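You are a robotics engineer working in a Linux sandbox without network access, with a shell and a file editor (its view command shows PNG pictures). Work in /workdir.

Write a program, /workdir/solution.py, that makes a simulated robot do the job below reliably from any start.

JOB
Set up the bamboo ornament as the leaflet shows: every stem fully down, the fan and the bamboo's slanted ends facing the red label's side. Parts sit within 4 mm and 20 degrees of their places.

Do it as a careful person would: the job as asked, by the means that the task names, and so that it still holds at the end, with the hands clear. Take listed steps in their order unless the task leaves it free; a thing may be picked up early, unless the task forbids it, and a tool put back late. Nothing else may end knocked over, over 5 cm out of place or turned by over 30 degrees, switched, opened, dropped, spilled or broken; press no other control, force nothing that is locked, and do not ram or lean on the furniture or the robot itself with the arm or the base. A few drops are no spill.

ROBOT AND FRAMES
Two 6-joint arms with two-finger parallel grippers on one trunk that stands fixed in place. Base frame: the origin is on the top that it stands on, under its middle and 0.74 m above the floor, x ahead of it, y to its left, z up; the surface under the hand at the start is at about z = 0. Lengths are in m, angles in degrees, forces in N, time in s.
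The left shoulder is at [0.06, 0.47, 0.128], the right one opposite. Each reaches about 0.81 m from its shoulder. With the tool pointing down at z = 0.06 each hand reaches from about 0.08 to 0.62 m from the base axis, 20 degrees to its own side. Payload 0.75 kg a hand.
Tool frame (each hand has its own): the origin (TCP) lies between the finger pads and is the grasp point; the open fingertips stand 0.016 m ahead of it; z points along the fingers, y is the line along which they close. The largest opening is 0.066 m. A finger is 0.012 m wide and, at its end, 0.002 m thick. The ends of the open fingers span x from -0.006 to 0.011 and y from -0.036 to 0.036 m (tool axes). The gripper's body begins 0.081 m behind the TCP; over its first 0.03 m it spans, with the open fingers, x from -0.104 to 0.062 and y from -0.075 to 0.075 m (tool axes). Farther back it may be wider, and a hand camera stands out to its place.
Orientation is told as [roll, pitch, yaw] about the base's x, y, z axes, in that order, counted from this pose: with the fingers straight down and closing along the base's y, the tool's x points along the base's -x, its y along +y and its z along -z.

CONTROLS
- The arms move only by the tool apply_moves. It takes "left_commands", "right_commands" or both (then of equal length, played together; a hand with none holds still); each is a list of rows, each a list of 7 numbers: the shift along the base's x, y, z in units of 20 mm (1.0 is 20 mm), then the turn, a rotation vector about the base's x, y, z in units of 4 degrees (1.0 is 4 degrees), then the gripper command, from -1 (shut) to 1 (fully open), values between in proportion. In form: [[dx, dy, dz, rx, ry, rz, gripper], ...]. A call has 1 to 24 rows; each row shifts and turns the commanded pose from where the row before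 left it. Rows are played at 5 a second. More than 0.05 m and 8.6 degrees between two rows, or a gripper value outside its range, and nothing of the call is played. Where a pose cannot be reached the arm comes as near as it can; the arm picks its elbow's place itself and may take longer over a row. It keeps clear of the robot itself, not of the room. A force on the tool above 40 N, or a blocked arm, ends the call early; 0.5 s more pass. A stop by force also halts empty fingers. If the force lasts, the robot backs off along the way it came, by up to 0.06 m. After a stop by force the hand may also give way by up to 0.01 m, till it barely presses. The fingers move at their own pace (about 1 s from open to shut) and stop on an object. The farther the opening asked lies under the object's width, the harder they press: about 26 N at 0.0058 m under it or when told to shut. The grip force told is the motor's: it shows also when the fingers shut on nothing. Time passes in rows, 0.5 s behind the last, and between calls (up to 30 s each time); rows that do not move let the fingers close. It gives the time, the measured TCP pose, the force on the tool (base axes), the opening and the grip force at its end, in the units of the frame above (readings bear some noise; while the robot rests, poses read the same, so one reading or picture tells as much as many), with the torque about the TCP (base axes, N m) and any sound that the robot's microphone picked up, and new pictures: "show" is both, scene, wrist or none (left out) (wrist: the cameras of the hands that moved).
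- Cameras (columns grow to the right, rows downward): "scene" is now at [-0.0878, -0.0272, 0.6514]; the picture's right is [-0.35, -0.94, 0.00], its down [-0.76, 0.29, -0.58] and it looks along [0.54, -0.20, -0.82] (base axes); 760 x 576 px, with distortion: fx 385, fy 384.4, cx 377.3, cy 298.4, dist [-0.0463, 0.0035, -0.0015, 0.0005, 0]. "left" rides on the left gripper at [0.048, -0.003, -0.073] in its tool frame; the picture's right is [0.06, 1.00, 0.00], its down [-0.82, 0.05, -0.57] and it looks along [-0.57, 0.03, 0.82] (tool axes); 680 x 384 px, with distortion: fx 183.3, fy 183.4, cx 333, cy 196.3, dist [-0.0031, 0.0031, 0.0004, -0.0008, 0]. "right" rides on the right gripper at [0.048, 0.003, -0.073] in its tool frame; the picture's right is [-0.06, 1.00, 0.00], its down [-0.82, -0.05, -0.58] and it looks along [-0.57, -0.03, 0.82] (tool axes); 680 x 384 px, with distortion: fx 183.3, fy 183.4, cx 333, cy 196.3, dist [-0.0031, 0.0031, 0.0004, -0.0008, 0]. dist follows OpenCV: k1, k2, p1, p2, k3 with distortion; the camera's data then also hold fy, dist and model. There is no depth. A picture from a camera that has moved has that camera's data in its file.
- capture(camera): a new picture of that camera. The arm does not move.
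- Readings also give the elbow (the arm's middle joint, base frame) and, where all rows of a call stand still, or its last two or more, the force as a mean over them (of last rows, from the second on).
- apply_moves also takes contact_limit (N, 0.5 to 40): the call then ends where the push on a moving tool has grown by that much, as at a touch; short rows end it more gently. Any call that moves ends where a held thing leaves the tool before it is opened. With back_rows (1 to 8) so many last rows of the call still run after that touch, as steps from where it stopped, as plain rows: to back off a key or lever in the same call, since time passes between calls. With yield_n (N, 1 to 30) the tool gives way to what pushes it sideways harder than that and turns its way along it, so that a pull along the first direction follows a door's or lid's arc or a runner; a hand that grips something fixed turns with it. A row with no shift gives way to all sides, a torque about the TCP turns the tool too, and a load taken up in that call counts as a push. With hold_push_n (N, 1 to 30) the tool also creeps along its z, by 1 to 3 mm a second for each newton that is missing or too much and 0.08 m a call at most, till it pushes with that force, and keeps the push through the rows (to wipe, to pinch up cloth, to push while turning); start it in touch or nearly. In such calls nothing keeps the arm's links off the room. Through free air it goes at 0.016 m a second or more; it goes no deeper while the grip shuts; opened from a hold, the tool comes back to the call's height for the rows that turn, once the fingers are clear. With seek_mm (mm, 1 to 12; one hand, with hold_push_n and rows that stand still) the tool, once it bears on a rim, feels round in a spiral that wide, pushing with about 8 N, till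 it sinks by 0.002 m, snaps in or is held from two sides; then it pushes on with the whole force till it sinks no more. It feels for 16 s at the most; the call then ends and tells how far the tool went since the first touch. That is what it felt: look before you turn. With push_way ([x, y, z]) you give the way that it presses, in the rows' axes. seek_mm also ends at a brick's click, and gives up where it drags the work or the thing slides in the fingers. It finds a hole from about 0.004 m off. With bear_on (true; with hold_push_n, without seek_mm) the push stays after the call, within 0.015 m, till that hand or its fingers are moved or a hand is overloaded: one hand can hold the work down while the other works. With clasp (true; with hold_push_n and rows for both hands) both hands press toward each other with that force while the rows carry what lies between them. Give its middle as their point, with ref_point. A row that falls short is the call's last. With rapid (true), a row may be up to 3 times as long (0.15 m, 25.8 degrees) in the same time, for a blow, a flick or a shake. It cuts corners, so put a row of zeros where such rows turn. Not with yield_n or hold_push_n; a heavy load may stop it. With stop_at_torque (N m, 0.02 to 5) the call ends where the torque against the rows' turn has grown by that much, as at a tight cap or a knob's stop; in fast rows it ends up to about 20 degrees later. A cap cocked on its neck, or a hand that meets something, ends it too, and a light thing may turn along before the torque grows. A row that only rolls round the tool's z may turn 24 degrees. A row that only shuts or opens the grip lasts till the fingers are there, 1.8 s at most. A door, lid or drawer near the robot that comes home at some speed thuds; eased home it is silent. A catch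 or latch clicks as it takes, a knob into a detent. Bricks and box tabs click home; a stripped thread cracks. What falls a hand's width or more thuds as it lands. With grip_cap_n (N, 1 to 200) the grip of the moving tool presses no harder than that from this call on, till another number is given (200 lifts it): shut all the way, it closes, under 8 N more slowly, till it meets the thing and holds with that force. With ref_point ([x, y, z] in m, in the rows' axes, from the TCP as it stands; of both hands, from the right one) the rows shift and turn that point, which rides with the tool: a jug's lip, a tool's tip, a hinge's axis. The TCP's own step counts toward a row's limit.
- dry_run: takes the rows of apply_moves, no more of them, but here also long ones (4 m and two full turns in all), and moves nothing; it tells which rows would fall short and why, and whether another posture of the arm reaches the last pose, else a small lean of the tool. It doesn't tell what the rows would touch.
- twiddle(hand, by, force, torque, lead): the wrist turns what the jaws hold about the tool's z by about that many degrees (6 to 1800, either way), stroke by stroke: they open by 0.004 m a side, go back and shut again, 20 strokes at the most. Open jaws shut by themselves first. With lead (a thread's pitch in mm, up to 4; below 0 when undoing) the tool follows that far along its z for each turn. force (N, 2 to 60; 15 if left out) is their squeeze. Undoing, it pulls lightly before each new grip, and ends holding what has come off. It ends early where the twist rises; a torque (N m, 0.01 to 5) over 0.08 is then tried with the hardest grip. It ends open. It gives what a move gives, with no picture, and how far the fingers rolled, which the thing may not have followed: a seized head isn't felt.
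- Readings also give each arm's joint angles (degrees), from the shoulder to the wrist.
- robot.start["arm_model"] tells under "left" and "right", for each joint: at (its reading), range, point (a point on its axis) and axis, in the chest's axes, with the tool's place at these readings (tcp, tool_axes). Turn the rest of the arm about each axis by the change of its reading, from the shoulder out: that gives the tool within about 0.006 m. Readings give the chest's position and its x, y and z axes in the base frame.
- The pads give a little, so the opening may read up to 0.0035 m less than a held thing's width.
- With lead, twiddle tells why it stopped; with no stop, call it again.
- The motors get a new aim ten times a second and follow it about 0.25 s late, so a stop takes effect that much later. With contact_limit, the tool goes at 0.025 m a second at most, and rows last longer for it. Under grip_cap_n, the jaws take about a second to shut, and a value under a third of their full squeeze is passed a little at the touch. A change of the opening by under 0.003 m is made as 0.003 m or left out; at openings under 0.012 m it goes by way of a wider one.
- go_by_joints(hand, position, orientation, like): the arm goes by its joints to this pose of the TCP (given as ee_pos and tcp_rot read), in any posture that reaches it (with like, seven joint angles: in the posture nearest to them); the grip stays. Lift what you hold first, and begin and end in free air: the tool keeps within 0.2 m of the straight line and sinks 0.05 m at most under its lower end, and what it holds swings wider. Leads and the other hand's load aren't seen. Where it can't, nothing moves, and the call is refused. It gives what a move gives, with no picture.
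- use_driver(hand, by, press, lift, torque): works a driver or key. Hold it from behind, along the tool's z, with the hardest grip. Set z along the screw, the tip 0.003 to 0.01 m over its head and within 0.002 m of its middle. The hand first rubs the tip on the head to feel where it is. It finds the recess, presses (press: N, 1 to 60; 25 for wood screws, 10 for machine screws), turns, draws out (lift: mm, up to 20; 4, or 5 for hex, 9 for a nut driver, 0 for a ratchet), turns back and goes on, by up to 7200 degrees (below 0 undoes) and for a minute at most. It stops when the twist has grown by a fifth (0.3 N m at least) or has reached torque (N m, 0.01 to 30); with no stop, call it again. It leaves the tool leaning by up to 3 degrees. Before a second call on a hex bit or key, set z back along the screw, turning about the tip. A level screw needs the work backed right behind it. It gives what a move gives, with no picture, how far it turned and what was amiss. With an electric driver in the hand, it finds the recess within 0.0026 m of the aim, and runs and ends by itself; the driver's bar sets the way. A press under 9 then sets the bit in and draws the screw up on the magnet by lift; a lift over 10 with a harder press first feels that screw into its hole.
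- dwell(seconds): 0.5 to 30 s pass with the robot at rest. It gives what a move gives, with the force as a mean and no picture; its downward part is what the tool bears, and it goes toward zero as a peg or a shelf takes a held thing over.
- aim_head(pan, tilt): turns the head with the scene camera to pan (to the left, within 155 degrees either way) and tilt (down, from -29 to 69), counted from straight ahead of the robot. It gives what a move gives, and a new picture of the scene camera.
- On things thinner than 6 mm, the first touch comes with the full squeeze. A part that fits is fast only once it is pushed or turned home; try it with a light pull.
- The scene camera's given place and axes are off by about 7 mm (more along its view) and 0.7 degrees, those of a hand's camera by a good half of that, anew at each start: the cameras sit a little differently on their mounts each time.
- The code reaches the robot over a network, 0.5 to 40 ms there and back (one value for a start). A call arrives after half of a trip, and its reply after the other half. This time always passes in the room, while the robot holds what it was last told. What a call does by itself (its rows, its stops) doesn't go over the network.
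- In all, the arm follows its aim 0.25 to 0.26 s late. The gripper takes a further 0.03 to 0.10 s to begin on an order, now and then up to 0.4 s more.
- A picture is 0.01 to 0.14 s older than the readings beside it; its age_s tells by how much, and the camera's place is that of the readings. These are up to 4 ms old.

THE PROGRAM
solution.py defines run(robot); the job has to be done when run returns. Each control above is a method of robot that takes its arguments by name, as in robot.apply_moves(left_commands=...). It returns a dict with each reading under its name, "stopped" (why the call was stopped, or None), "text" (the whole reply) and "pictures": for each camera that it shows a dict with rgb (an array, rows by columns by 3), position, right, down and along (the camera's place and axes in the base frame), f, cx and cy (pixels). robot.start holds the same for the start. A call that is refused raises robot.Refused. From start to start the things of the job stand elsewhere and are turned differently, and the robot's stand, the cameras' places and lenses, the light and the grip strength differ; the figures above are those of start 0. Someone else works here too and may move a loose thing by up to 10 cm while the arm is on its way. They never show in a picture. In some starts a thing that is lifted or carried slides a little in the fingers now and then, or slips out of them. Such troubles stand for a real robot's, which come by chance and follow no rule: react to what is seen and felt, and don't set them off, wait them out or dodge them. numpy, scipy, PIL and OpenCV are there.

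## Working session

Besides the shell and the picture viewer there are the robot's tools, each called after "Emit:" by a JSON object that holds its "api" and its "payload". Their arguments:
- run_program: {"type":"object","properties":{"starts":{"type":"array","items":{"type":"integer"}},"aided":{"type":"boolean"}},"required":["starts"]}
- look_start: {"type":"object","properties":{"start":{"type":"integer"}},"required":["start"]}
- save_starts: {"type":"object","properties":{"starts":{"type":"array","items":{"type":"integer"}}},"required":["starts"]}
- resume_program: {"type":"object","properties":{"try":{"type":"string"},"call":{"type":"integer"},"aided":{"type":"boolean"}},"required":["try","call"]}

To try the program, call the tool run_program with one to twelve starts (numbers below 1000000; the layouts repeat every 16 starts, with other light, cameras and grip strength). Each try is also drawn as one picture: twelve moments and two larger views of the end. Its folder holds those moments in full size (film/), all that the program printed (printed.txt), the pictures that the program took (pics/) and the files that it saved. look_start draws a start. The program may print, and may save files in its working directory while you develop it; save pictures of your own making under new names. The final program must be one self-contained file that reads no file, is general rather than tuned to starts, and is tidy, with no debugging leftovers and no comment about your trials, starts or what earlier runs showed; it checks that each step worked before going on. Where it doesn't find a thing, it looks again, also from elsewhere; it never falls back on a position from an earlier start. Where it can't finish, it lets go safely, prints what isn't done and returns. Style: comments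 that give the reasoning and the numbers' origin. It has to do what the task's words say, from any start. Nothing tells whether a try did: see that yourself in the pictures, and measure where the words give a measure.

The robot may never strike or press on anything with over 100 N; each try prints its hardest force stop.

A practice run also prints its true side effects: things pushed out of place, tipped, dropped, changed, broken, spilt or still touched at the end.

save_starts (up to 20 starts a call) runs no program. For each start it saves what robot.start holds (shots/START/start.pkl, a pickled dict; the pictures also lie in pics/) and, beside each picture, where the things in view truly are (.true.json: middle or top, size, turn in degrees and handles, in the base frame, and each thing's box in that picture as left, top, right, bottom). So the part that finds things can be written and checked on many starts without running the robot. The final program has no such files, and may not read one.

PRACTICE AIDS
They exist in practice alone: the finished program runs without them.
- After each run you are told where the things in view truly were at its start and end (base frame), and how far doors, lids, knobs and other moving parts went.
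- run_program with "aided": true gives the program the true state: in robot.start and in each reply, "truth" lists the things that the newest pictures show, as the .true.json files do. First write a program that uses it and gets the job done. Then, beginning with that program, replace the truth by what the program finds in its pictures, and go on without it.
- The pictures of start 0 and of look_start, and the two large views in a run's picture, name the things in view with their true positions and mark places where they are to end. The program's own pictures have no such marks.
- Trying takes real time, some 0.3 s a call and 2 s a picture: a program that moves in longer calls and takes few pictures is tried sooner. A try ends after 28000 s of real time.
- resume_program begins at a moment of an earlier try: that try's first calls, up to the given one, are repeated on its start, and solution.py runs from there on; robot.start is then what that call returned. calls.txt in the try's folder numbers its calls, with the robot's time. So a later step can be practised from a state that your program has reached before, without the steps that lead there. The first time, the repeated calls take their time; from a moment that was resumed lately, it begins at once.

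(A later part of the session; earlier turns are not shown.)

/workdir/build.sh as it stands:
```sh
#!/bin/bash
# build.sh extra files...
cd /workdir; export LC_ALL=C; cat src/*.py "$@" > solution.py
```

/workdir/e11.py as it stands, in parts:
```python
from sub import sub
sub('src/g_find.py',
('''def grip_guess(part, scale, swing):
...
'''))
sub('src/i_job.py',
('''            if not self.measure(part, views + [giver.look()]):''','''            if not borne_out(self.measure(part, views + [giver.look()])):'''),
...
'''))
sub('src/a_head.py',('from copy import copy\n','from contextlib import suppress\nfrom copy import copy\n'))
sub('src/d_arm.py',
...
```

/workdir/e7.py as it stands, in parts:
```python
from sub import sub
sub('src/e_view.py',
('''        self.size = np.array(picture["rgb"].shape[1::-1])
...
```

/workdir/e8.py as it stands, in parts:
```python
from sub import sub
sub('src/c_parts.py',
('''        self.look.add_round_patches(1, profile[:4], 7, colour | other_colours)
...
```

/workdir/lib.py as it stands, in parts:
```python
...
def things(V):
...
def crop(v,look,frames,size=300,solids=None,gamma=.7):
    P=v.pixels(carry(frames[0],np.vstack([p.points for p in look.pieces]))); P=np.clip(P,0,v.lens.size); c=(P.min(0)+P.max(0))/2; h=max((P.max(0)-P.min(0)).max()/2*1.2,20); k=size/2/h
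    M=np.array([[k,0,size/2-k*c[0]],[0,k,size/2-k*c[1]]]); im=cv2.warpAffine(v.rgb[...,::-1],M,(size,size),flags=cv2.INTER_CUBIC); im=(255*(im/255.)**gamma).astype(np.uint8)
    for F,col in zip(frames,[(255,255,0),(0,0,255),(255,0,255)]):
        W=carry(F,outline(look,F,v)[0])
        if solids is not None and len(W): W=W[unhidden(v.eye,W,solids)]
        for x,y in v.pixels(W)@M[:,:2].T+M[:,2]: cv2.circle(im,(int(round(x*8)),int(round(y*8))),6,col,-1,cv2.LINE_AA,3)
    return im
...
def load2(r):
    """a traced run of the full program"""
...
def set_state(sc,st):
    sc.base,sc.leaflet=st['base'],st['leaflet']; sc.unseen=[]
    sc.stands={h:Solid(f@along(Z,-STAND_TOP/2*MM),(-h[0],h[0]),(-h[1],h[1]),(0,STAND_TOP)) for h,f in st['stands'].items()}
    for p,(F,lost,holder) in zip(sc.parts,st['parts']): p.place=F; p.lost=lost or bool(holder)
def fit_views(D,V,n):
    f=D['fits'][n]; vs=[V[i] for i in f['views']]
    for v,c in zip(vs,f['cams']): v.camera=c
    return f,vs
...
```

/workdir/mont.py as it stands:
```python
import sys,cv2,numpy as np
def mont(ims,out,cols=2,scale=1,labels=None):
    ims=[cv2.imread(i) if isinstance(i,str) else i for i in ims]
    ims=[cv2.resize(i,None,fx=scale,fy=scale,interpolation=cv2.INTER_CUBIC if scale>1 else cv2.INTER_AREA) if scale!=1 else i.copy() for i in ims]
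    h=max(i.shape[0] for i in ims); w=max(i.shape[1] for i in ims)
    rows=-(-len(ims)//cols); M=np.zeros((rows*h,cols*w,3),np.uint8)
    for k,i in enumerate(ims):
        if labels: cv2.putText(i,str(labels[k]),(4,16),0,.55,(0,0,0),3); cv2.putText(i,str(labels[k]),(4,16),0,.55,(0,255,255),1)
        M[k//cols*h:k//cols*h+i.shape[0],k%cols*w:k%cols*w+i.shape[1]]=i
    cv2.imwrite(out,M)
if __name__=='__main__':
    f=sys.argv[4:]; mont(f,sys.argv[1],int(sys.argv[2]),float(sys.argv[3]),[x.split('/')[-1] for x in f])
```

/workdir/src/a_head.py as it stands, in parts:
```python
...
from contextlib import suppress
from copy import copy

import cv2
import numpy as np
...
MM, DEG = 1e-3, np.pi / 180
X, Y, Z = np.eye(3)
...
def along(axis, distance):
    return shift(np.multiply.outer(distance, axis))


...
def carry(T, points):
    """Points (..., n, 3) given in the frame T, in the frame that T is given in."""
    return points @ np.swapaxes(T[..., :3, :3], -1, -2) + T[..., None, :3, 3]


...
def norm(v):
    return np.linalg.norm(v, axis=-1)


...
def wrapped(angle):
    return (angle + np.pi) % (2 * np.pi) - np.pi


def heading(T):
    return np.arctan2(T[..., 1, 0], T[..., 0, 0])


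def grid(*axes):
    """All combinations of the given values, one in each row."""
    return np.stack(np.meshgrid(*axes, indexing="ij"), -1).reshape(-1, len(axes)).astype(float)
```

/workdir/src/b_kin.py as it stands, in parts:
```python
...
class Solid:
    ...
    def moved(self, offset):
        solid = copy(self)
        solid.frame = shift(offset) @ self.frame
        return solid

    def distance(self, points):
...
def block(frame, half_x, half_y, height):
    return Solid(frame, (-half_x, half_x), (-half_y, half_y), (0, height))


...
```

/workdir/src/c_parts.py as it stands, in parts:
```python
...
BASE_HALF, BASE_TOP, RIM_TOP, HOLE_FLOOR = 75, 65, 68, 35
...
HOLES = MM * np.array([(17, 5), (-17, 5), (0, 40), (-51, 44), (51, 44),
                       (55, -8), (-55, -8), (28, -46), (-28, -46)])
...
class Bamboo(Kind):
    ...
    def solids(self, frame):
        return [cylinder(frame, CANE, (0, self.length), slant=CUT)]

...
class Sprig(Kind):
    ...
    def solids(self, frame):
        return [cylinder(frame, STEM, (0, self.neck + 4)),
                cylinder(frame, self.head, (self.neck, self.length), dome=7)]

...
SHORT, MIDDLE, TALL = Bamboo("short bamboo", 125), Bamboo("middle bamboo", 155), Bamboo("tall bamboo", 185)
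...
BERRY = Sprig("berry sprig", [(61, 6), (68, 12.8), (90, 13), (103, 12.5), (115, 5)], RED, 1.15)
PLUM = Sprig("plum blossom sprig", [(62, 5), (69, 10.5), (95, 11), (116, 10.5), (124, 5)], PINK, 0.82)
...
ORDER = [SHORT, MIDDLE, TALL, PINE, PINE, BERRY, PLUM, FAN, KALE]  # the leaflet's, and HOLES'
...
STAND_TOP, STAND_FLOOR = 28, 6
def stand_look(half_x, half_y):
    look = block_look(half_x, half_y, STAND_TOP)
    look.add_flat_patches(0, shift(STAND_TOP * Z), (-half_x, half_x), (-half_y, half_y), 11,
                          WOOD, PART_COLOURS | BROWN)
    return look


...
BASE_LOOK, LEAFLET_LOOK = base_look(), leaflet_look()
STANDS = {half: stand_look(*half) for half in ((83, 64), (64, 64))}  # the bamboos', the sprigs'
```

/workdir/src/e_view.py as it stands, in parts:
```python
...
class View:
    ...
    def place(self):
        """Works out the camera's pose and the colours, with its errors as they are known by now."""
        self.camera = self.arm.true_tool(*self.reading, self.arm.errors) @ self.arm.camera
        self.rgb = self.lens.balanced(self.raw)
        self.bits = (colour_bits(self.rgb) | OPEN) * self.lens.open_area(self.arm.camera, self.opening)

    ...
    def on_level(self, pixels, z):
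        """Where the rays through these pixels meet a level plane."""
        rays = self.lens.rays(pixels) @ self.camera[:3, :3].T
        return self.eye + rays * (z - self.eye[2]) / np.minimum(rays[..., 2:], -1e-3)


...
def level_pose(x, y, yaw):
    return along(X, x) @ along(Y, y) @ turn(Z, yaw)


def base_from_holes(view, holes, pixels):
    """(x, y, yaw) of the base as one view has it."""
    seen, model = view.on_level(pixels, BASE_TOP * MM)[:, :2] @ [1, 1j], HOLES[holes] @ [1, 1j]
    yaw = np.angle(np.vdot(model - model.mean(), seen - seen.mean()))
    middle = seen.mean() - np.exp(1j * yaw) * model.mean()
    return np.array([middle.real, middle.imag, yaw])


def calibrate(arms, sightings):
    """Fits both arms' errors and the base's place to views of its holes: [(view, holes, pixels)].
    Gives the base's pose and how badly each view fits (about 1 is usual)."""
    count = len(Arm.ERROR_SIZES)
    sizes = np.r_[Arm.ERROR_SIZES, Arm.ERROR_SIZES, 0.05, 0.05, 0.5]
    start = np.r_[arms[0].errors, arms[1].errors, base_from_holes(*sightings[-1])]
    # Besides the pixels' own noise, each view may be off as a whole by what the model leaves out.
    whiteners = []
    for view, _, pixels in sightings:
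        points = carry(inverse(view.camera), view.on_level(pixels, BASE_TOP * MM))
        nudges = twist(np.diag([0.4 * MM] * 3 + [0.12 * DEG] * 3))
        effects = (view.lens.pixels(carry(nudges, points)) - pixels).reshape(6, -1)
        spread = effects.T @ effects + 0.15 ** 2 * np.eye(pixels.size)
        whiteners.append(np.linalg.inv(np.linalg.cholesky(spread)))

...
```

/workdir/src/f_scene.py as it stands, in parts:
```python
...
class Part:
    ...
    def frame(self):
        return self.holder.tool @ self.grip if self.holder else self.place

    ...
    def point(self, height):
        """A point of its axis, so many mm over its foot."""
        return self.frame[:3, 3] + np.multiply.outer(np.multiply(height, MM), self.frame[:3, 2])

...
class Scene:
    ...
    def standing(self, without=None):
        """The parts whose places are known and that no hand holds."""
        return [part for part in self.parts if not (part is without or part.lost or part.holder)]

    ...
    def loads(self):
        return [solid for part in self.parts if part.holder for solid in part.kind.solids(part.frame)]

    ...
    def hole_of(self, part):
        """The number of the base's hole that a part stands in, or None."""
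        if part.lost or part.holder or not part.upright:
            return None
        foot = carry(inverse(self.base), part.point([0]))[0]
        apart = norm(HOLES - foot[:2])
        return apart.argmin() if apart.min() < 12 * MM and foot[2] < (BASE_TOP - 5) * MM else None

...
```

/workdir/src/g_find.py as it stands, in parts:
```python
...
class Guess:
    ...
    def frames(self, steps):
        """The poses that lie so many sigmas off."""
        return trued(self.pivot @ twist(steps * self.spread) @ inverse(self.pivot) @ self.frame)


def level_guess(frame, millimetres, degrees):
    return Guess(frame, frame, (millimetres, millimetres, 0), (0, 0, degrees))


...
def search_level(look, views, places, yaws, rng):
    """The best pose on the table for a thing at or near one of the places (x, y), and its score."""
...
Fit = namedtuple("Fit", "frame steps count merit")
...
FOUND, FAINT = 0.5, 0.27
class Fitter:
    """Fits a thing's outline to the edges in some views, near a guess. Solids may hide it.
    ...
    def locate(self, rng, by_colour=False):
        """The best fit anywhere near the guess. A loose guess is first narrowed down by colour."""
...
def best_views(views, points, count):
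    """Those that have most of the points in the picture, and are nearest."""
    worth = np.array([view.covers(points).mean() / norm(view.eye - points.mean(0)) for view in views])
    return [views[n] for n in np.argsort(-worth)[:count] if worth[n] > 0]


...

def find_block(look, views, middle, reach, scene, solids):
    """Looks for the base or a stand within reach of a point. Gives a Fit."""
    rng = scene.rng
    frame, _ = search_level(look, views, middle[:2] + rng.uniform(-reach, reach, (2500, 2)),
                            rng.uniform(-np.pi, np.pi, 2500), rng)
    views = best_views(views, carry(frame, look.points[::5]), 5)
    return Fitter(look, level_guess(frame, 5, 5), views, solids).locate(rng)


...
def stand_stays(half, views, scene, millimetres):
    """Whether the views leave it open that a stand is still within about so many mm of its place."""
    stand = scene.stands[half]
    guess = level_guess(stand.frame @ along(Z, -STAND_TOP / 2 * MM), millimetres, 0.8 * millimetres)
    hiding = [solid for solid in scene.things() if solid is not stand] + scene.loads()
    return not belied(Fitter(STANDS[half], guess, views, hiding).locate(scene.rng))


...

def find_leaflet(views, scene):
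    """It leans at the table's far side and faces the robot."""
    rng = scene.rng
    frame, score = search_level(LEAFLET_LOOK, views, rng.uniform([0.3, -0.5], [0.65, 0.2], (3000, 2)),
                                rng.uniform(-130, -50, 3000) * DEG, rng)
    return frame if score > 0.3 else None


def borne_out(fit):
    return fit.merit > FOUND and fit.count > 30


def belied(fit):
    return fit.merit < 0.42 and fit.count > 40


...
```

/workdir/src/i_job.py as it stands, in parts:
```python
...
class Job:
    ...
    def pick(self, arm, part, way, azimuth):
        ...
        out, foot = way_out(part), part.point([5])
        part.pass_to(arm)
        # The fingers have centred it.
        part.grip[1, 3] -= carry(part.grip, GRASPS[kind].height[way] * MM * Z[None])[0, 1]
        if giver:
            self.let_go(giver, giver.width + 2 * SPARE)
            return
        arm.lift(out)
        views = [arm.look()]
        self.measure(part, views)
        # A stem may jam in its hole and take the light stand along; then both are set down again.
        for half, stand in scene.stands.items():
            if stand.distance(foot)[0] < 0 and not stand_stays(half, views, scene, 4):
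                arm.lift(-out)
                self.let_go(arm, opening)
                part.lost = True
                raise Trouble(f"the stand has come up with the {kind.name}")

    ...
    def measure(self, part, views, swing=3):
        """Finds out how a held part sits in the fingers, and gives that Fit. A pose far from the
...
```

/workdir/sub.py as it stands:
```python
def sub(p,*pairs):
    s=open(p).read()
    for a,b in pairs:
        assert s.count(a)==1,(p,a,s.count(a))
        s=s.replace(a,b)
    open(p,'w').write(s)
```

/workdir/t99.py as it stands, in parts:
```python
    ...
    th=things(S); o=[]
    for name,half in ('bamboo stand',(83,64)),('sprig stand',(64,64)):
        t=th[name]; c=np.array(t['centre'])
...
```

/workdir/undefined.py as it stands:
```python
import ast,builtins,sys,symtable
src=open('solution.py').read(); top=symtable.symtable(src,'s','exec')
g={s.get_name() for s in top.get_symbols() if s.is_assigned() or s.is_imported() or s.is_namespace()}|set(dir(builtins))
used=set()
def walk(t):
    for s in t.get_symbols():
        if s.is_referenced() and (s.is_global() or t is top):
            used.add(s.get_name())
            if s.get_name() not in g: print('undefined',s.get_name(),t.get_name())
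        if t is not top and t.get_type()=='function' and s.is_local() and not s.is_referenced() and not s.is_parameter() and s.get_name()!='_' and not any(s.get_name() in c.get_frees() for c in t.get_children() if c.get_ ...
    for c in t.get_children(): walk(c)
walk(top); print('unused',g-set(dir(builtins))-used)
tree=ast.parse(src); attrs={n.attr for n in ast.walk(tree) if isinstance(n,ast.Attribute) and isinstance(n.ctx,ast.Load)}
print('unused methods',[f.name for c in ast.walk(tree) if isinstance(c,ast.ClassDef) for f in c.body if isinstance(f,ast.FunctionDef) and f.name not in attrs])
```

```bash
cd /workdir && sed -n 1,24p runs/022_start155/log.txt | cut -c1-200 | tail -8; grep -n "stands" runs/022_start155/log.txt runs/022_start156/log.txt | cut -c1-170; grep -n -B4 "stand has come" runs/022_start156/log.txt | cut -c1-170; sed -n 30,80p lib.py; cat dev/util.py
```

```text
       pine sprig [ 203.6 -243.1   13.5] [-0.7 -0.7  0. ] -47 
       berry sprig [ 256.6 -319.4    4.8] [-0. -0.  1.] -72 
       plum blossom sprig [ 250.8 -391.7    6.8] [-0.  0.  1.] 75 
       gold fan [275.7  38.5   6.9] [-0.  0.  1.] 145 
       kale rosette [222.9 190.5   4.9] [ 0.3 -0.6  0.7] 5 
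       stands [((83, 64), array([291.9, 126.8]))] leaflet (array([ 442.6, -132.5]), -96)
     survey -> ([0.44, 0.42, 0.52, 0.48, 0.54, 0.36, 0.43, 0.67, 0.66, 0.31, 0.28, 0.3, 0.41, 0.3, 0.41], array([ 150.5, -141.5]), np.float64(178.6055984046117), [array([ 0.3, -0.3,  0.1, -1.2, -1.1, 
[113 c28 cpu44 r3850] fill ================ 0 short bamboo
runs/022_start155/log.txt:22:       stands [((83, 64), array([291.9, 126.8]))] leaflet (array([ 442.6, -132.5]), -96)
runs/022_start155/log.txt:58:       stands [((83, 64), array([291.9, 126.8]))] leaflet (array([ 442.6, -132.5]), -96)
runs/022_start155/log.txt:92:       stands [((83, 64), array([291.9, 126.8])), ((64, 64), array([ 262.3, -355.6]))] leaflet (array([ 442.6, -132.5]), -96)
runs/022_start155/log.txt:127:       stands [((83, 64), array([302.7,  89.1])), ((64, 64), array([ 262.3, -355.6]))] leaflet (array([ 442.6, -132.5]), -96)
runs/022_start155/log.txt:334:       stands [((83, 64), array([302.7,  89.1])), ((64, 64), array([ 262.3, -355.6]))] leaflet (array([ 442.6, -132.5]), -96)
runs/022_start155/log.txt:370:       stands [((83, 64), array([302.7,  89.1])), ((64, 64), array([ 262.3, -355.6]))] leaflet (array([ 442.6, -132.5]), -96)
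runs/022_start155/log.txt:407:       stands [((83, 64), array([302.7,  89.1])), ((64, 64), array([ 292.5, -357.6]))] leaflet (array([ 442.6, -132.5]), -96)
runs/022_start155/log.txt:470:       stands [((83, 64), array([302.7,  89.1])), ((64, 64), array([ 292.5, -357.6]))] leaflet (array([ 442.6, -132.5]), -96)
runs/022_start156/log.txt:22:       stands [((83, 64), array([229.2,  81.4])), ((64, 64), array([ 279.3, -347.5]))] leaflet (array([ 457.6, -182.4]), -89)
runs/022_start156/log.txt:62:       stands [((83, 64), array([229.2,  81.4])), ((64, 64), array([ 279.3, -347.5]))] leaflet (array([ 457.6, -182.4]), -89)
runs/022_start156/log.txt:95:       stands [((83, 64), array([229.2,  81.4])), ((64, 64), array([ 279.3, -347.5]))] leaflet (array([ 457.6, -182.4]), -89)
33-      fit#62 short [17] 0.43/89  [ 0.8 -0.5  0.2  1.4  2.4  4.4] TRUE [  2.4  -0.2 -18.4] tilt 3/3 yaw -136.0/-135
34-      fit#63 short [17] 0.43/87  [-0.1 -0.6 -0.4  1.4  1.9  0.5] TRUE [  1.5  -0.3 -17.8] tilt 3/3 yaw -136.0/-139
35-      fit#64 short [17] 0.75/89  [ -2.4   0.2 -16.7   0.7  -3.8   2.1] TRUE [-0.8  0.5 -1.6] tilt 3/3 yaw -136.0/-137
36-      fit#65 block [17] 0.38/44  [3.  0.5 0.  0.  0.  0. ] 
37:[141 c35 cpu44 r3851] recover ('TROUBLE', Trouble('the stand has come up with the short bamboo'), [0.066, 0.039])
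--
67-       settle [ 0.3 -0.4 -0.3  0.1 -0.  -0.2] 0 [ 0.3 -0.4 -0.3  0.1 -0.  -0.2]
68-       shut 26.0 32.9
69-      fit#82 short [24] 1.09/193  [ 0.8  0.1  0.5  0.9 -0.1 -0.4] TRUE [ 2.2 -0.8  1. ] tilt 1/1 yaw -136.0/-135
70-      fit#83 block [24] 0.18/41  [-0.   0.6  0.   0.   0.   0.3] 
71:[219 c60 cpu58 r3962] recover ('TROUBLE', Trouble('the stand has come up with the short bamboo'), [0.066, 0.04])
RUNS=sorted(r[5:] for r in glob.glob('/workdir/runs/00[89]_*'.replace('/workdir/','')))
import os
def loadc(r):
    """load, with a cached recalibration"""
    sc,arms,V=load(r); f=f'/workdir/runs/{r}/cal.pkl'
    if not os.path.exists(f):
        S=[(v,*h) for v in V if v.tag.startswith(('survey','close')) for h in [find_holes(v)] if h]; A=[arms['right'],arms['left']]
        base,m=calibrate(A,S); base,m=calibrate(A,[s for s,x in zip(S,m) if x<1.1])
        pickle.dump((base,{s:a.errors for s,a in arms.items()}),open(f,'wb'))
    sc.base,e=pickle.load(open(f,'rb'))
    for s in arms: arms[s].errors=e[s]
    for v in V: v.place()
    b=[t for v in V for t in v.truth or [] if t['name']=='ornament base'][0]
    c=np.array(b['centre'])*[1,1,0]; sc.T=shift(sc.base[:3,3]-c)
    return sc,arms,V
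def things(V):
    th={}
    for v in V:
        for t in v.truth or []:
            n=t['name']
            if n=='pine sprig':
                k=[k for k in th if k.startswith('pine') and norm(np.subtract(th[k]['centre'],t['centre']))<.02]
                n=k[0] if k else f'pine{len(th)}'
            th.setdefault(n,t)
    return th
def true_scene(sc,V):
    th=things([v for v in V if v.tag=='survey']); allth=things(V)
    sc.parts=[Part(KINDS[t['name']],sc.T@truth_frame(t)) for t in th.values() if t['name'] in KINDS]; sc.stands={}
    for n,t in allth.items():
        F=sc.T@shift(np.array(t['centre'])*[1,1,0])@turn(Z,t.get('yaw',0)*DEG)
        if 'stand' in n:
            a,b=np.array(t['size'][:2])*500; sc.stands[round(a),round(b)]=Solid(F,(-a,a),(-b,b),(0,28))
        if 'leaflet' in n: sc.leaflet=F@along(Y,-.0965)
    sc.unseen=[]
def draw(v,look,frame,im=None,col=(0,255,255),k=1,solids=None):
    if im is None: im=cv2.resize(v.rgb[...,::-1],None,fx=k,fy=k,interpolation=cv2.INTER_CUBIC)
    P=outline(look,frame,v)[0]; W=carry(frame,P)
    if solids is not None and len(W): W=W[unhidden(v.eye,W,solids)]
    for x,y in (v.pixels(W)+.5)*k-.5: cv2.circle(im,(int(round(x)),int(round(y))),1 if k>2 else 0,col,-1)
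    return im
def crop(v,look,frames,size=300,solids=None,gamma=.7):
    P=v.pixels(carry(frames[0],np.vstack([p.points for p in look.pieces]))); P=np.clip(P,0,v.lens.size); c=(P.min(0)+P.max(0))/2; h=max((P.max(0)-P.min(0)).max()/2*1.2,20); k=size/2/h
    M=np.array([[k,0,size/2-k*c[0]],[0,k,size/2-k*c[1]]]); im=cv2.warpAffine(v.rgb[...,::-1],M,(size,size),flags=cv2.INTER_CUBIC); im=(255*(im/255.)**gamma).astype(np.uint8)
    for F,col in zip(frames,[(255,255,0),(0,0,255),(255,0,255)]):
        W=carry(F,outline(look,F,v)[0])
        if solids is not None and len(W): W=W[unhidden(v.eye,W,solids)]
        for x,y in v.pixels(W)@M[:,:2].T+M[:,2]: cv2.circle(im,(int(round(x*8)),int(round(y*8))),6,col,-1,cv2.LINE_AA,3)
    return im
def err(p,F):
    """centre error (mm), axis error, yaw error"""
    c=np.array([[0,0,p.kind.length*MM/2]]); d=(carry(F,c)-carry(p.frame,c))[0]/MM

# ======== development helpers
import pickle, time, os
np.set_printoptions(precision=1,suppress=True,linewidth=200)
LOGF=None
def log(*a):
    global LOGF
    if LOGF is None: LOGF=open('log.txt','w')
    print(*a,file=LOGF,flush=True)
KINDS={'short bamboo':SHORT,'middle bamboo':MIDDLE,'tall bamboo':TALL,'pine sprig':PINE,'berry sprig':BERRY,'plum blossom sprig':PLUM,'gold fan':FAN,'purple kale rosette':KALE}
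TRUE_LEN={PINE:128,BERRY:118,PLUM:125,KALE:76,FAN:90}
def truth_frame(t,off=np.zeros(3)):
    k=KINDS[t['name']]; R=turn(Z,t.get('yaw',0)*DEG)@turn(X,t.get('tilt',0)*DEG*(t.get('tilt',0)>30))
    return shift(np.array(t['centre'])+off)@R@along(Z,-TRUE_LEN.get(k,k.length)*MM/2)
def dv(T0,T1): return difference(T0,T1)/([MM]*3+[DEG]*3)
```

```bash
cd /workdir && sed -n 80,140p lib.py; grep -l "stand has come" runs/*/log.txt; du -sh runs; df -h . | tail -1; ls runs | wc -l
```

```text
    c=np.array([[0,0,p.kind.length*MM/2]]); d=(carry(F,c)-carry(p.frame,c))[0]/MM
    return d,np.arccos(np.clip(F[:3,2]@p.frame[:3,2],-1,1))/DEG,(wrapped((heading(F)-heading(p.frame))*(2 if p.kind is FAN else 1))/(2 if p.kind is FAN else 1)/DEG if p.kind.faces else 0)
def paint(v):
    im=(cv2.cvtColor(v.rgb,cv2.COLOR_RGB2GRAY)[...,None]*np.ones(3)*.3).astype(np.uint8)
    for b,c in [(PALE,(200,200,200)),(WOOD,(120,190,210)),(BROWN,(20,70,140)),(NEEDLES,(200,160,0)),(GREEN,(0,220,0)),(GOLD,(0,255,255)),(RED,(0,0,255)),(PINK,(200,130,255)),(PURPLE,(255,0,150))]: im[v.bits&b>0]=c
    im[v.bits==0]=0
    return im

def load2(r):
    """a traced run of the full program"""
    if not r.startswith('/'): r=glob.glob(f'/workdir/runs/*{r}')[-1]
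    D=pickle.load(open(f'{r}/views.pkl','rb')); rob=types.SimpleNamespace(start=D['start']); scene=Scene()
    arms={s:Arm(rob,s,scene) for s in('right','left')}; arms['right'].other,arms['left'].other=arms['left'],arms['right']
    for s in arms: arms[s].errors=D['errors'][s]
    class VS:
        def __init__(s): s.c={}
        def __len__(s): return len(D['views'])
        def __getitem__(s,n):
            if isinstance(n,slice): return [s[i] for i in range(*n.indices(len(s)))]
            if n not in s.c:
                d=D['views'][n]
                v=View.__new__(View); v.arm=arms[d['side']]; v.lens=v.arm.lens; v.__dict__.update({k:d[k] for k in d if k not in('side','jpg')}); v.raw=cv2.imdecode(d['jpg'],1); v.n=n; v.place(); s.c[n]=v
            return s.c[n]
    V=VS(); S=[V[i] for i,d in enumerate(D['views']) if d['tag']=='survey']
    for a in arms.values(): balance(a.lens,[v for v in S if v.arm is a])
    for v in S: v.place()
    return D,scene,arms,V
def set_state(sc,st):
    sc.base,sc.leaflet=st['base'],st['leaflet']; sc.unseen=[]
    sc.stands={h:Solid(f@along(Z,-STAND_TOP/2*MM),(-h[0],h[0]),(-h[1],h[1]),(0,STAND_TOP)) for h,f in st['stands'].items()}
    for p,(F,lost,holder) in zip(sc.parts,st['parts']): p.place=F; p.lost=lost or bool(holder)
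def fit_views(D,V,n):
    f=D['fits'][n]; vs=[V[i] for i in f['views']]
    for v,c in zip(vs,f['cams']): v.camera=c
    return f,vs
def kind_of(name): return next(k for k in ORDER if k.name==name)
def restore(r,view,call=None):
    """the state at a view (or at a later call with the same grips)"""
    D,sc,arms,V=load2(r); v=V[view]; set_state(sc,v.state); mv=D['moves']
    def at(c):
        for a in arms.values():
            for m in mv[:c][::-1]:
                if m[0]==a.side: a.reading=m[2]; a.width=m[4]; a.opening=m[4]; break
    at(v.call)
    for p,s in zip(sc.parts,v.state['parts']):
        if s[2]: p.lost=False; p.pass_to(arms[s[2]])
    if call: at(call)
    return D,sc,arms,V
def blockers(arm,q,lim=.02):
    c,r=arm_balls(q,arm.shoulder,arm.on_tool())
    for s in arm.scene.obstacles():
        d=s.distance(c)-r
        if d.min()<lim: print('   solid',(s.frame[:3,3]/MM).round().tolist(),(s.half/MM).round().tolist(),'ball',d.argmin(),'of',len(c),round(d.min()/MM))
    oc,orr=arm.other.claim(); d=cdist(c,oc)-orr-r[:,None]
    if d.min()<lim: print('   other',round(d.min()/MM))
runs/022_start155/log.txt
runs/022_start156/log.txt
11G	runs
/dev/vda        252G   13G   69G  16% /
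117
```

```bash
cd /workdir && cat > t108.py <<'E'
# stand: location error, and fit before / after each pick
from lib import *
for r in sys.argv[1:]:
  for d in sorted(glob.glob(f'/workdir/runs/{r}*')):
    try: D,sc,arms,V=load2(d)
    except Exception as e: continue
    W=D['views']; tr={}
    for w in W:
        for t in w['truth'] or []:
            if t['name'] in('bamboo stand','sprig stand','ornament base'): tr.setdefault(t['name'],t)
    first=[i for i,w in enumerate(W) if w['tag']=='pick'][0]; st=W[first]['state']; off=st['base'][:2,3]-tr['ornament base']['centre'][:2]; e=[]
    for h,n in zip(STANDS,('bamboo stand','sprig stand')):
        e.append('%3.0f/%3.0f'%(norm(st['stands'][h][:2,3]-off-tr[n]['centre'][:2])/MM,wrapped((heading(st['stands'][h])-tr[n]['yaw']*DEG)*(4 if h[0]==h[1] else 2))/(4 if h[0]==h[1] else 2)/DEG) if h in st['stands'] and n in tr else '   -   ')
    o=[]
    for i in range(1,len(W)):
        a,b=W[i-1],W[i]
        if a['tag']==b['tag']=='pick' and a['side']==b['side'] and not any(p[2] for p in a['state']['parts']) and any(p[2] for p in b['state']['parts']):
            k=[j for j,p in enumerate(b['state']['parts']) if p[2]][0]; F=a['state']['parts'][k][0]; m=[]
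            for n in (i-1,i):
                set_state(sc,W[n]['state'])
                for half,stand in sc.stands.items():
                    if stand.distance(carry(F,5*MM*Z[None]))[0]<0:
                        guess=level_guess(stand.frame@along(Z,-STAND_TOP/2*MM),4,3.2)
                        hid=[s for s in sc.things() if s is not stand]+(ORDER[k].solids(W[n]['state']['parts'][k][0]) if n==i else [])
                        f=Fitter(STANDS[half],guess,[V[n]],hid).locate(sc.rng); m.append((f.merit,f.count))
            if m and (m[1][0]<.55): o.append('%d:v%d %.2f/%d>%.2f/%d'%(k,i,*m[0],*m[1]))
    print(d[-12:].replace('_start',' '),*e,' '.join(o),flush=True)
E
(OMP_NUM_THREADS=1 python t108.py 015 020 021 > o1.txt & OMP_NUM_THREADS=1 python t108.py 017 018 019 022 > o2.txt; wait); cat o1.txt o2.txt
```

```text
/015 48   1/ -0   0/  0 
/015 50   1/ -0   1/  0 
/015 51   1/ -1   2/ -1 0:v16 0.43/24>0.33/3
/015 52   2/  0   2/  1 2:v115 0.93/13>0.00/0
/015 53   2/  0   3/  0 
/015 56   1/  0   1/ -0 2:v41 0.00/0>0.00/0 7:v103 0.55/116>0.52/98
/015 57   3/  1   1/  0 0:v16 0.76/57>0.51/38 2:v36 0.00/0>0.00/0
/015 58   2/ -1   2/ -0 2:v36 0.00/0>0.00/0
/015 60   2/  0   1/ -0 0:v25 0.55/46>0.39/15 2:v72 1.03/17>0.00/0
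/015 61   1/  0   0/ -0 1:v26 0.69/48>0.40/4 2:v36 0.61/55>0.00/0
/015 62   1/  0   1/  0 
/015 91   1/ -0   1/ -1 2:v48 0.00/0>0.00/0
020 112   0/ -0   0/  0 2:v39 0.87/48>0.00/0
020 113   1/ -0   0/ -0 2:v36 0.47/19>0.00/0
020 114    -      1/  0 
020 115    -      2/ -1 
020 116   1/  0   1/  0 
020 117   2/  0   3/  0 
020 118   1/ -0   0/ -1 2:v51 0.44/22>0.00/0
020 119   0/ -0   0/ -0 
020 120   0/  0   0/ -0 2:v48 0.74/10>0.00/0
020 121   3/  1   2/  0 0:v19 0.62/54>0.41/35 2:v39 0.00/0>0.00/0
020 122   3/ -1   3/ -0 
020 123   1/ -0   1/ -1 2:v48 0.68/34>0.00/0
021 124   2/  0   1/ -0 0:v16 0.66/92>0.37/40
021 125   1/  0   1/ -0 2:v36 0.72/52>0.00/0
021 126   0/  1   1/  0 
021 127   1/ -0   1/ -1 
021 129   1/ -0   0/ -0 2:v36 0.79/23>0.00/0
021 130   1/ -0   0/  0 
021 131   1/ -1    -    
021 133   2/  0   3/ -0 
021 134   1/ -0   1/ -0 2:v51 0.26/22>0.00/0
021 135   0/ -0   0/ -0 
021 136   1/  0   1/ -0 0:v30 0.50/59>0.51/40 2:v52 0.39/16>0.00/0
021 139   1/ -0   0/ -1 2:v48 0.68/21>0.00/0
/017 50   1/ -0   1/  0 
/017 52   2/  0   1/  1 
/017 57   3/  1   2/  0 0:v17 0.45/48>0.39/8
/017 58   2/ -1   3/ -0 0:v16 0.52/48>0.50/8
/017 61   1/  0   1/ -0 2:v36 0.53/42>0.00/0
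/017 62   1/  0   1/  0 
/017 67   1/ -1   2/ -1 0:v17 0.58/51>0.51/10
/017 71   0/ -0   1/ -0 2:v36 0.62/68>0.54/62
/018 64   1/ -0   0/  0 
/018 65   1/ -0   1/ -0 2:v36 0.64/51>0.34/4 7:v117 0.66/124>0.15/100
/018 66   1/ -0   0/  0 
/018 68   2/  0   1/  1 2:v61 0.65/6>0.00/0
/018 69   3/  0   3/  0 
/018 70   1/ -0   0/ -1 2:v51 0.52/50>0.00/0
/018 72   0/  0   1/ -0 0:v20 0.83/53>0.43/13 2:v40 1.10/10>0.00/0
/018 73   3/  1   2/  0 0:v22 0.40/24>0.00/0 2:v42 0.00/0>0.00/0
/018 74   2/ -1   3/ -0 0:v16 0.58/50>0.51/8
/018 76   1/  0   1/ -0 2:v55 1.36/16>0.00/0
019 101   2/  0   3/ -0 
/019 77   1/  0   1/ -0 2:v36 1.39/2>0.00/0
/019 78   1/  0   1/  0 0:v21 0.54/48>0.51/17
/019 79   1/ -0   1/ -1 
/019 81   1/ -0   1/ -0 0:v16 0.90/49>0.35/16 2:v42 0.69/8>0.00/0
/019 83   1/ -1   2/ -1 0:v17 0.64/58>0.37/10
/019 85   3/  0   4/  0 
/019 86   0/ -0   0/ -1 0:v16 0.36/48>0.19/15 2:v55 1.22/14>0.00/0
/019 87   1/ -0   0/ -0 
/019 89   3/  1   2/  0 2:v36 0.00/0>0.00/0
/019 90   3/ -1   3/ -0 0:v16 0.42/51>0.47/9 2:v61 0.56/54>0.50/18 7:v136 0.58/113>0.44/91
/019 97   2/ -0    -    
022 134   1/ -0   0/ -0 0:v21 0.66/55>0.33/33 2:v53 0.52/24>0.00/0
022 145   1/ -0   1/ -0 2:v36 0.74/23>0.00/0
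022 148   2/  0   1/  0 
022 149   3/  0   4/  0 
022 150   1/ -0   0/ -0 2:v49 0.50/49>0.00/0 7:v111 0.57/111>0.46/87
022 151   1/ -0   1/ -0 
022 152   0/  0   1/ -0 2:v36 0.94/15>0.00/0
022 153   3/  1   2/  0 0:v16 0.77/57>0.54/36 2:v36 0.00/0>0.00/0
022 154   3/ -1   3/ -1 0:v16 0.47/55>0.36/39 2:v36 0.45/54>0.41/5 7:v92 0.54/117>0.51/95
022 155  39/ -0    -    0:v17 0.19/62>0.25/54 0:v24 0.19/63>0.29/48 0:v31 0.35/127>0.24/55 0:v38 0.60/43>0.31/7 2:v70 0.54/21>0.00/0 5:v104 0.39/155>0.41/107 5:v111 0.28/100>0.42/97 5:v118 0.24/114>0.31/96 5:v125 0.48/95>0.48/94 6:v135 0.34/138>0.41/119 7:v152 0.45/107>0.52/88
022 156   2/  0   0/ -0 0:v17 0.54/117>0.38/44 0:v24 0.77/55>0.18/40
022 157   0/  0   1/ -0 2:v36 0.76/52>0.00/0
```

```bash
cd /workdir && cat > t109.py <<'E'
from lib import *
D,sc,arms,V=load2(sys.argv[1]); ims=[];lab=[]
for n,f in enumerate(D['fits']):
    if f['name']=='block' and f['tag']=='take_stock' and n<int(sys.argv[2]): print(n,f['views'],f['guess'][:2,3]/MM,f['frame'][:2,3]/MM,round(heading(f['frame'])/DEG),'%.2f'%f['support']); last=n; lab.append(n)
for n,look in zip(lab[:2],STANDS.values()):
    f,vs=fit_views(D,V,n)
    for v in vs[:4]: ims.append(crop(v,look,[f['frame']],300,gamma=1))
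mont(ims,'v/a.png',4,1,['']*len(ims))
E
python t109.py 022_start155 62
```

```text
43 [13, 3, 9, 2, 6] [297.4 127.4] [291.9 126.8] 106 0.29
44 [5, 4, 12, 0, 7] [ 277.1 -340.2] [ 270.4 -356.2] 175 0.22
45 [5, 12, 4, 7, 0] [ 276.9 -341. ] [ 270.4 -356.2] -5 0.23
```

View /workdir/v/a.png

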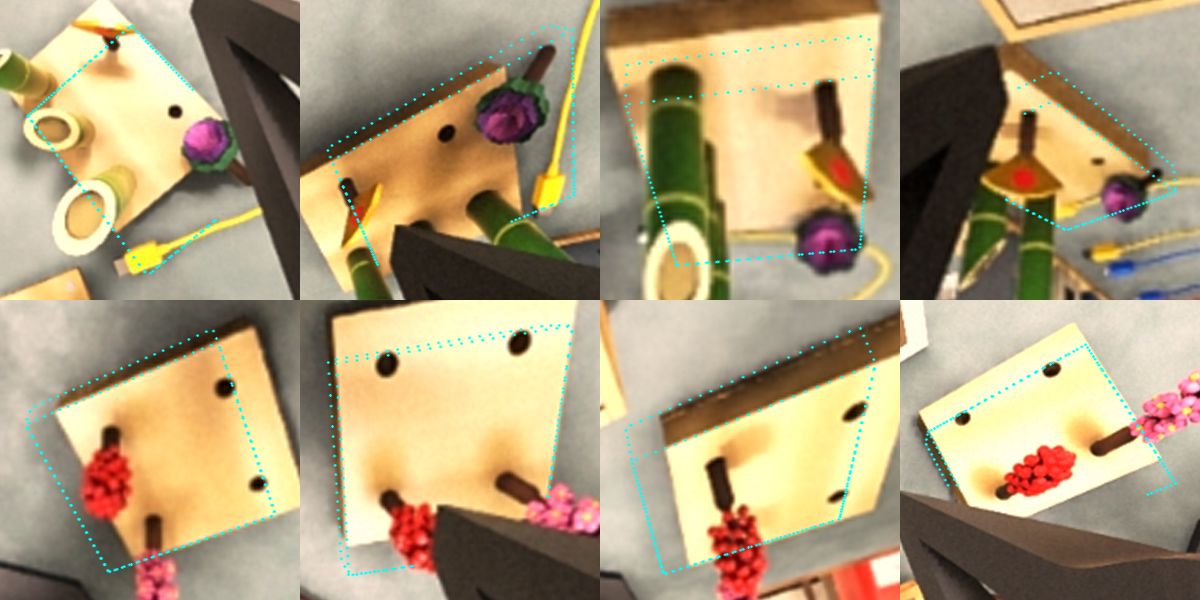

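```bash
cd /workdir && python - <<'E'
from sub import sub
sub('src/a_head.py',("from copy import copy\n","from copy import copy\nfrom itertools import combinations, permutations, product\n"))
sub('src/c_parts.py',("""STANDS = {half: stand_look(*half) for half in ((83, 64), (64, 64))}  # the bamboos', the sprigs'
""","""# By their half sizes, the two stands: the parts that come in them, and the holes for these.
STOCK = {(83, 64): ((SHORT, MIDDLE, TALL), MM * grid([-55, 0, 55], [34.5])),
         (64, 64): ((BERRY, PLUM), MM * grid([-36.5, 36.5], [-36.5]))}
STANDS = {half: stand_look(*half) for half in STOCK}
"""))
sub('src/e_view.py',("""def base_from_holes(view, holes, pixels):
    \"\"\"(x, y, yaw) of the base as one view has it.\"\"\"
    seen, model = view.on_level(pixels, BASE_TOP * MM)[:, :2] @ [1, 1j], HOLES[holes] @ [1, 1j]
""","""def laid_over(model, seen):
    \"\"\"The (x, y, yaw) that brings some points (x, y) of a model nearest to where they are seen.\"\"\"
    model, seen = np.dot(model, [1, 1j]), np.dot(seen, [1, 1j])
"""),
("""    start = np.r_[arms[0].errors, arms[1].errors, base_from_holes(*sightings[-1])]
""","""    view, holes, pixels = sightings[-1]
    start = np.r_[arms[0].errors, arms[1].errors, laid_over(HOLES[holes], view.on_level(pixels, BASE_TOP * MM)[:, :2])]
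"""))
s=open('src/g_find.py').read()
a=s.index("def find_block("); b=s.index("def find_leaflet(")
s=s[:a]+'''def find_block(look, views, middle, reach, scene, solids, hints=()):
    """Looks for the base or a stand within reach of a point, and at hinted frames. Gives a Fit."""
    rng = scene.rng
    by_colour, _ = search_level(look, views, middle[:2] + rng.uniform(-reach, reach, (2500, 2)),
                                rng.uniform(-np.pi, np.pi, 2500), rng)
    return max((Fitter(look, level_guess(frame, 5, 5), best_views(views, carry(frame, look.points[::5]), 5),
                       solids).locate(rng) for frame in [by_colour, *hints]), key=lambda fit: fit.merit)


def find_stands(views, scene):
    """Looks for each stand that is not known yet, under the parts that come in it. As these cannot
    stand by themselves, a faint outline will do. In bright light the wood loses its colour, so it
    is also tried with any two of its holes under two of the parts."""
    for half, (kinds, holes) in STOCK.items():
        feet = [part.point(0) * [1, 1, 0] for part in scene.standing()
                if part.kind in kinds and part.upright and scene.hole_of(part) is None]
        hints = [level_pose(*laid_over((i, j), (a[:2], b[:2])))
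                 for (a, b), (i, j) in product(combinations(feet, 2), permutations(holes, 2))
                 if abs(norm(a - b) - norm(i - j)) < 8 * MM]
        for foot in feet:
            if half not in scene.stands:
                fit = find_block(STANDS[half], views, foot, 60 * MM, scene, scene.things(), hints)
                stand = block(fit.frame, *half, STAND_TOP)
                if fit.merit > FAINT and stand.distance(foot[None] + 10 * MM * Z)[0] < -5 * MM:
                    scene.stands[half] = stand


def fit_stand(half, views, scene, millimetres):
    """The Fit of a stand within about so many mm of its place."""
    stand = scene.stands[half]
    guess = level_guess(stand.frame @ along(Z, -STAND_TOP / 2 * MM), millimetres, 0.8 * millimetres)
    hiding = [solid for solid in scene.things() if solid is not stand] + scene.loads()
    return Fitter(STANDS[half], guess, views, hiding).locate(scene.rng)


def stand_gone(half, before, after, scene):
    """Whether a stand that showed in earlier views is plainly not there in later ones."""
    fit = fit_stand(half, after, scene, 4)
    return fit.merit < FAINT and fit.count > 60 and borne_out(fit_stand(half, before, scene, 4))


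def track_stands(views, scene):
    """Follows a stand that has been moved. One that is seen nowhere still counts as in its place."""
    for half, stand in scene.stands.items():
        if belied(fit_stand(half, views, scene, 2)):
            hiding = [solid for solid in scene.things() if solid is not stand]
            fit = find_block(STANDS[half], views, stand.frame[:3, 3], 0.13, scene, hiding)
            if borne_out(fit):
                scene.stands[half] = block(fit.frame, *half, STAND_TOP)


'''+s[b:]
open('src/g_find.py','w').write(s)
sub('src/i_job.py',("""        views = [arm.look()]
        self.measure(part, views)
""","""        lifted = [arm.look()]
        self.measure(part, lifted)
"""),("not stand_stays(half, views, scene, 4):","stand_gone(half, views, lifted, scene):"))
E
grep -n "base_from_holes\|stand_stays" src/*.py dev/*.py
cat > t110.py <<'E'
# find_stands on the survey's views, with the parts as found
from lib import *
for r in sys.argv[1:]:
  for d in sorted(glob.glob(f'/workdir/runs/{r}*')):
    try: D,sc,arms,V=load2(d)
    except Exception as e: continue
    W=D['views']; tr={}
    for w in W:
        for t in w['truth'] or []:
            if t['name'] in('bamboo stand','sprig stand','ornament base'): tr.setdefault(t['name'],t)
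    first=[i for i,w in enumerate(W) if w['tag']=='pick'][0]; st=W[first]['state']; off=st['base'][:2,3]-tr['ornament base']['centre'][:2]; e=[]
    set_state(sc,st); sc.stands={}; t0=time.time(); find_stands(V[:first],sc); S={h:s.frame for h,s in sc.stands.items()}
    for h,n in zip(STANDS,('bamboo stand','sprig stand')):
        e.append('NONE' if h not in S else '%.0f/%.0f'%(norm(S[h][:2,3]-off-tr[n]['centre'][:2])/MM,wrapped((heading(S[h])-tr[n]['yaw']*DEG)*(4 if h[0]==h[1] else 2))/(4 if h[0]==h[1] else 2)/DEG) if n in tr else '?')
    print(d[-3:].strip('t'),*e,'%.0fs;'%(time.time()-t0),end=' ',flush=True)
E
(OMP_NUM_THREADS=1 python t110.py 015 020 021 > o1.txt & OMP_NUM_THREADS=1 python t110.py 018 019 022 > o2.txt; wait); cat o1.txt o2.txt
```

```text
48 1/-0 0/0 10s; 50 0/-0 0/0 11s; 51 1/-1 2/-1 7s; 52 2/0 2/1 13s; 53 2/0 3/0 8s; 56 1/0 1/-0 8s; 57 3/1 2/0 7s; 58 2/-1 2/-0 6s; 60 2/0 1/-0 8s; 61 1/0 0/-0 10s; 62 1/1 1/0 6s; 91 1/-0 1/-1 7s; 112 0/-0 0/0 10s; 113 1/-0 0/-0 6s; 114 0/-0 1/0 7s; 115 1/-1 2/-1 7s; 116 1/0 1/0 11s; 117 2/0 3/0 12s; 118 1/-0 1/-0 7s; 119 1/-0 0/-0 7s; 120 0/0 0/-0 7s; 121 3/1 2/0 6s; 122 3/-1 3/-0 7s; 123 1/-0 1/-1 5s; 124 2/0 1/-0 5s; 125 1/0 1/-0 5s; 126 0/1 1/0 5s; 127 1/-0 1/-1 6s; 129 1/-0 0/-0 6s; 130 1/-0 0/0 6s; 131 1/-1 1/-1 6s; 133 2/0 3/-0 10s; 134 1/-0 1/-0 5s; 135 1/-0 0/-0 5s; 136 1/0 0/-0 7s; 139 1/-0 0/-1 5s; 64 1/-0 0/0 8s; 65 1/-0 0/-0 8s; 66 1/-0 0/0 6s; 68 2/0 1/1 9s; 69 3/0 3/0 6s; 70 1/-0 0/-1 7s; 72 1/0 0/-0 8s; 73 3/1 2/1 7s; 74 2/-1 3/-0 7s; 76 1/0 1/-0 6s; 101 2/0 3/-0 6s; 77 1/0 1/-0 5s; 78 1/0 1/0 5s; 79 1/-0 1/-1 8s; 81 1/-0 1/-0 7s; 83 1/-1 2/-1 7s; 85 3/0 4/0 9s; 86 0/-0 0/-1 8s; 87 1/-0 0/-0 6s; 89 3/1 2/0 8s; 90 3/-1 3/-1 8s; 97 1/-0 2/-0 7s; 134 1/-0 0/-0 8s; 145 1/-0 1/-0 6s; 148 2/0 1/0 5s; 149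 3/0 3/0 7s; 150 1/-0 0/-0 6s; 151 1/-0 1/-0 5s; 152 0/0 1/-0 8s; 153 3/1 2/0 5s; 154 3/-1 3/-1 8s; 155 1/-0 1/-1 6s; 156 2/0 0/-0 5s; 157 0/0 1/-0 5s; 
```

```bash
cd /workdir && sed -n 170,205p runs/022_start156/log.txt | cut -c1-200; echo; sed -n 118,124p runs/022_start150/log.txt | cut -c1-200;  sed -n 136,140p runs/022_start150/log.txt | cut -c1-200; cat t54.py
```

```text
     first_grasp -> cost 5.0
[450 c158 cpu103 r4303] pick ('left', 'tall bamboo', 'h132 t50 d-7 az240', 'TRUE [ 2.   0.9 -1.2] tilt 0/0 yaw -55.0/-54')
      fit#127 tall  [62] 1.06/134  [ 1.1  0.5 -0.   0.1 -0.1 -1.2] TRUE [ 1.   1.5 -1.2] tilt 0/0 yaw -55.0/-55 col 0.46
       settle [ 2.2 -5.1  3.1 -1.4 -0.4 -0.7] 1 [ 0.2 -1.  -1.3 -0.4  0.1 -0.1]
       settle [-1.8  0.5  1.6  0.4 -0.1 -0.1] 0 [-1.8  0.5  1.6  0.4 -0.1 -0.1]
       shut 26.5 33.2
      fit#128 tall  [63] 0.99/108  [-0.   0.  -0.3 -0.1  0.   0.2] TRUE [ 1.3  1.1 -1.4] tilt 0/0 yaw -55.0/-55
      fit#129 block [63] 0.62/62  [ 1.4  0.7  0.   0.   0.  -0.1] 
     pick -> width 26.5 force [ 0.2  0.1 -5.1]
     seating -> cost 1.7
[473 c168 cpu104 r4331] insert ('left', 'turned 0')
      base True [-1.2 -0.5 -0.1]
      fit#130 tall  [64, 65] 0.85/132  [0.3 0.8 1.3 0.1 0.1 0.9] TRUE [-0.4  0.8 -0.8] tilt 0/0 yaw 91.0/86
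     sight -> foot [-12.2  -0.4  28.3] axis [ 0.2 -0. ]
       settle [  0.6  -6.3 -10.6  -0.6   0.2  -0.6] 3 [ 2.9  0.4  2.8 -0.   0.4 -0.1]
      fit#131 tall  [66, 67] 0.83/151  [ 0.1 -0.3 -0.8  0.2 -0.1  1.2] TRUE [-0.3 -0.1  0.6] tilt 0/0 yaw 90.0/86
     sight -> foot [ 0.1  0.6 10.9] axis [-0.3 -0.1]
     lower (-1.0 -1.5 8.9|2.5) (-1.8 2.2 1.2|-2.9) (-1.4 -0.8 6.7|-2.7) (-0.8 -1.5 11.7|-4.3)
      fit#132 tall  [68, 69] 0.83/150  [-0.4 -0.2  0.   0.  -0.1  0.4] TRUE [-0.9  0.4  0.6] tilt 1/1 yaw 90.0/86
     sight -> foot [-0.6 -1.7 11.9] axis [-0.6  0.4]
       settle [ 0.9 -1.4 -0.8 -0.8 -0.7 -0.6] 0 [ 0.9 -1.4 -0.8 -0.8 -0.7 -0.6]
     lower (-1.8 0.4 -0.1|2.2) (-1.1 -0.1 -1.6|1.7) (0.3 0.6 -4.0|2.3) (0.7 0.6 -7.5|2.3) (0.4 0.8 -17.9|2.1)
      fit#133 tall  [70, 71] 0.72/177  [-0.6 -0.4  0.5  0.1 -0.5  2.7] TRUE [-0.   0.1  0.4] tilt 0/1 yaw 90.0/89
      fit#134 tall  [70, 71] 0.74/175  [-1.  -0.5  0.6  0.1 -0.8  3.6] TRUE [0.2 0.1 0.3] tilt 0/1 yaw 90.0/90
      fit#135 tall  [70, 71] 0.73/176  [-0.9 -0.5  0.6  0.1 -0.8  3.2] TRUE [0.1 0.1 0.3] tilt 0/1 yaw 90.0/89
      fit#136 tall  [70, 71] 0.74/176  [-1.  -0.6  0.7  0.2 -0.8  2.9] TRUE [0.2 0.  0.3] tilt 0/1 yaw 90.0/89
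     sight -> foot [  1.2   0.1 -16.9] axis [-1.1  0. ]
      fit#137 tall  [72, 73] 0.79/183  [ 0.  -0.3 -0.  -0.2 -0.2  3.3] TRUE [-0.2  0.   0.5] tilt 0/0 yaw 92.0/93 col 0.31
     verify -> tall   z -0.0 yaw 7
[512 c195 cpu109 r4405] fill ================ 3 pine sprig
     first_grasp -> cost 3.6
     first_grasp -> cost 4.8
[512 c195 cpu110 r4407] pick ('right', 'pine sprig', 'h82 t70 d-7 az200', 'TRUE [-1.4 -0.3  0.8] tilt 90/92 yaw 26.0/23')
      fit#138 pine  [74] 1.08/158  [ 0.5  0.3  0.5 -0.2 -0.3  0. ] TRUE [-1.7  0.1  0.2] tilt 90/92 yaw 26.0/22 col 0.63
       settle [ 0.5  1.6  1.   0.5 -0.2 -0.6] 0 [ 0.5  1.6  1.   0.5 -0.2 -0.6]
       settle [ 1.7  0.5  0.7  0.  -0.   0.1] 0 [ 1.7  0.5  0.7  0.  -0.   0.1]

[411 c161 cpu77 r4252] fill ================ 3 pine sprig
     first_grasp -> cost 5.1
     first_grasp -> cost 2.7
[411 c161 cpu79 r4254] pick ('right', 'pine sprig', 'h82 t50 d-7 az150', 'TRUE [-0.4 -1.  -1. ] tilt 90/91 yaw 31.0/-147')
      fit#73 pine  [60] 0.07/146  [ 0.4  0.3  0.1  0.3 -0.6  0. ] TRUE [-103.8   33.6   -1.4] tilt 90/91 yaw -97.0/-145 col -0.86
[430 c166 cpu79 r4269] recover ('TROUBLE', Trouble('the pine sprig is not where it was'), [0.0522, 0.0659])
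[430 c166 cpu79 r4269] search 
[472 c176 cpu85 r4313] take_stock 5
    find pine sprig 5 1.03/185 [ 206.9 -428.7   16.7] [ 1.  -0.1 -0. ]
     take_stock -> 
       short bamboo [ 351.3 -166.5   35.1] [-0. -0.  1.] 82 
       middle bamboo [ 350.1 -200.5   35.1] [-0. -0.  1.] 82 
from lib import *
np.set_printoptions(precision=1,suppress=True,linewidth=200)
D,sc,arms,V=load2(sys.argv[1]); a,b=int(sys.argv[2]),int(sys.argv[3])
for n,m in enumerate(D['moves'][a-1:b],a):
    arm=arms[m[0]]; arm.reading=m[2]; T=arm.tool
    tips=carry(T,gripper_balls(m[4])[[0,3,len(FINGER_BALLS),len(FINGER_BALLS)+3],:3])[:,2]/MM
    print(n,m[0][0],m[1] and (np.sum(m[1],0)[:3]*20),len(m[1] or []),'tcp',T[:3,3]/MM,'z',T[:3,2],'tips',tips,'F',m[3],'w %.1f'%(m[4]/MM),'q',arm.q/DEG)
print({s:(a.errors[:6]/DEG,a.errors[6:9]/MM) for s,a in arms.items()})
```

```bash
cd /workdir && ./build.sh dev/trace.py; python undefined.py | grep -v "unused local"; python -c "import solution"
```

```text
unused {'stand_look', 'Grasps', 'os'}
unused methods []
```

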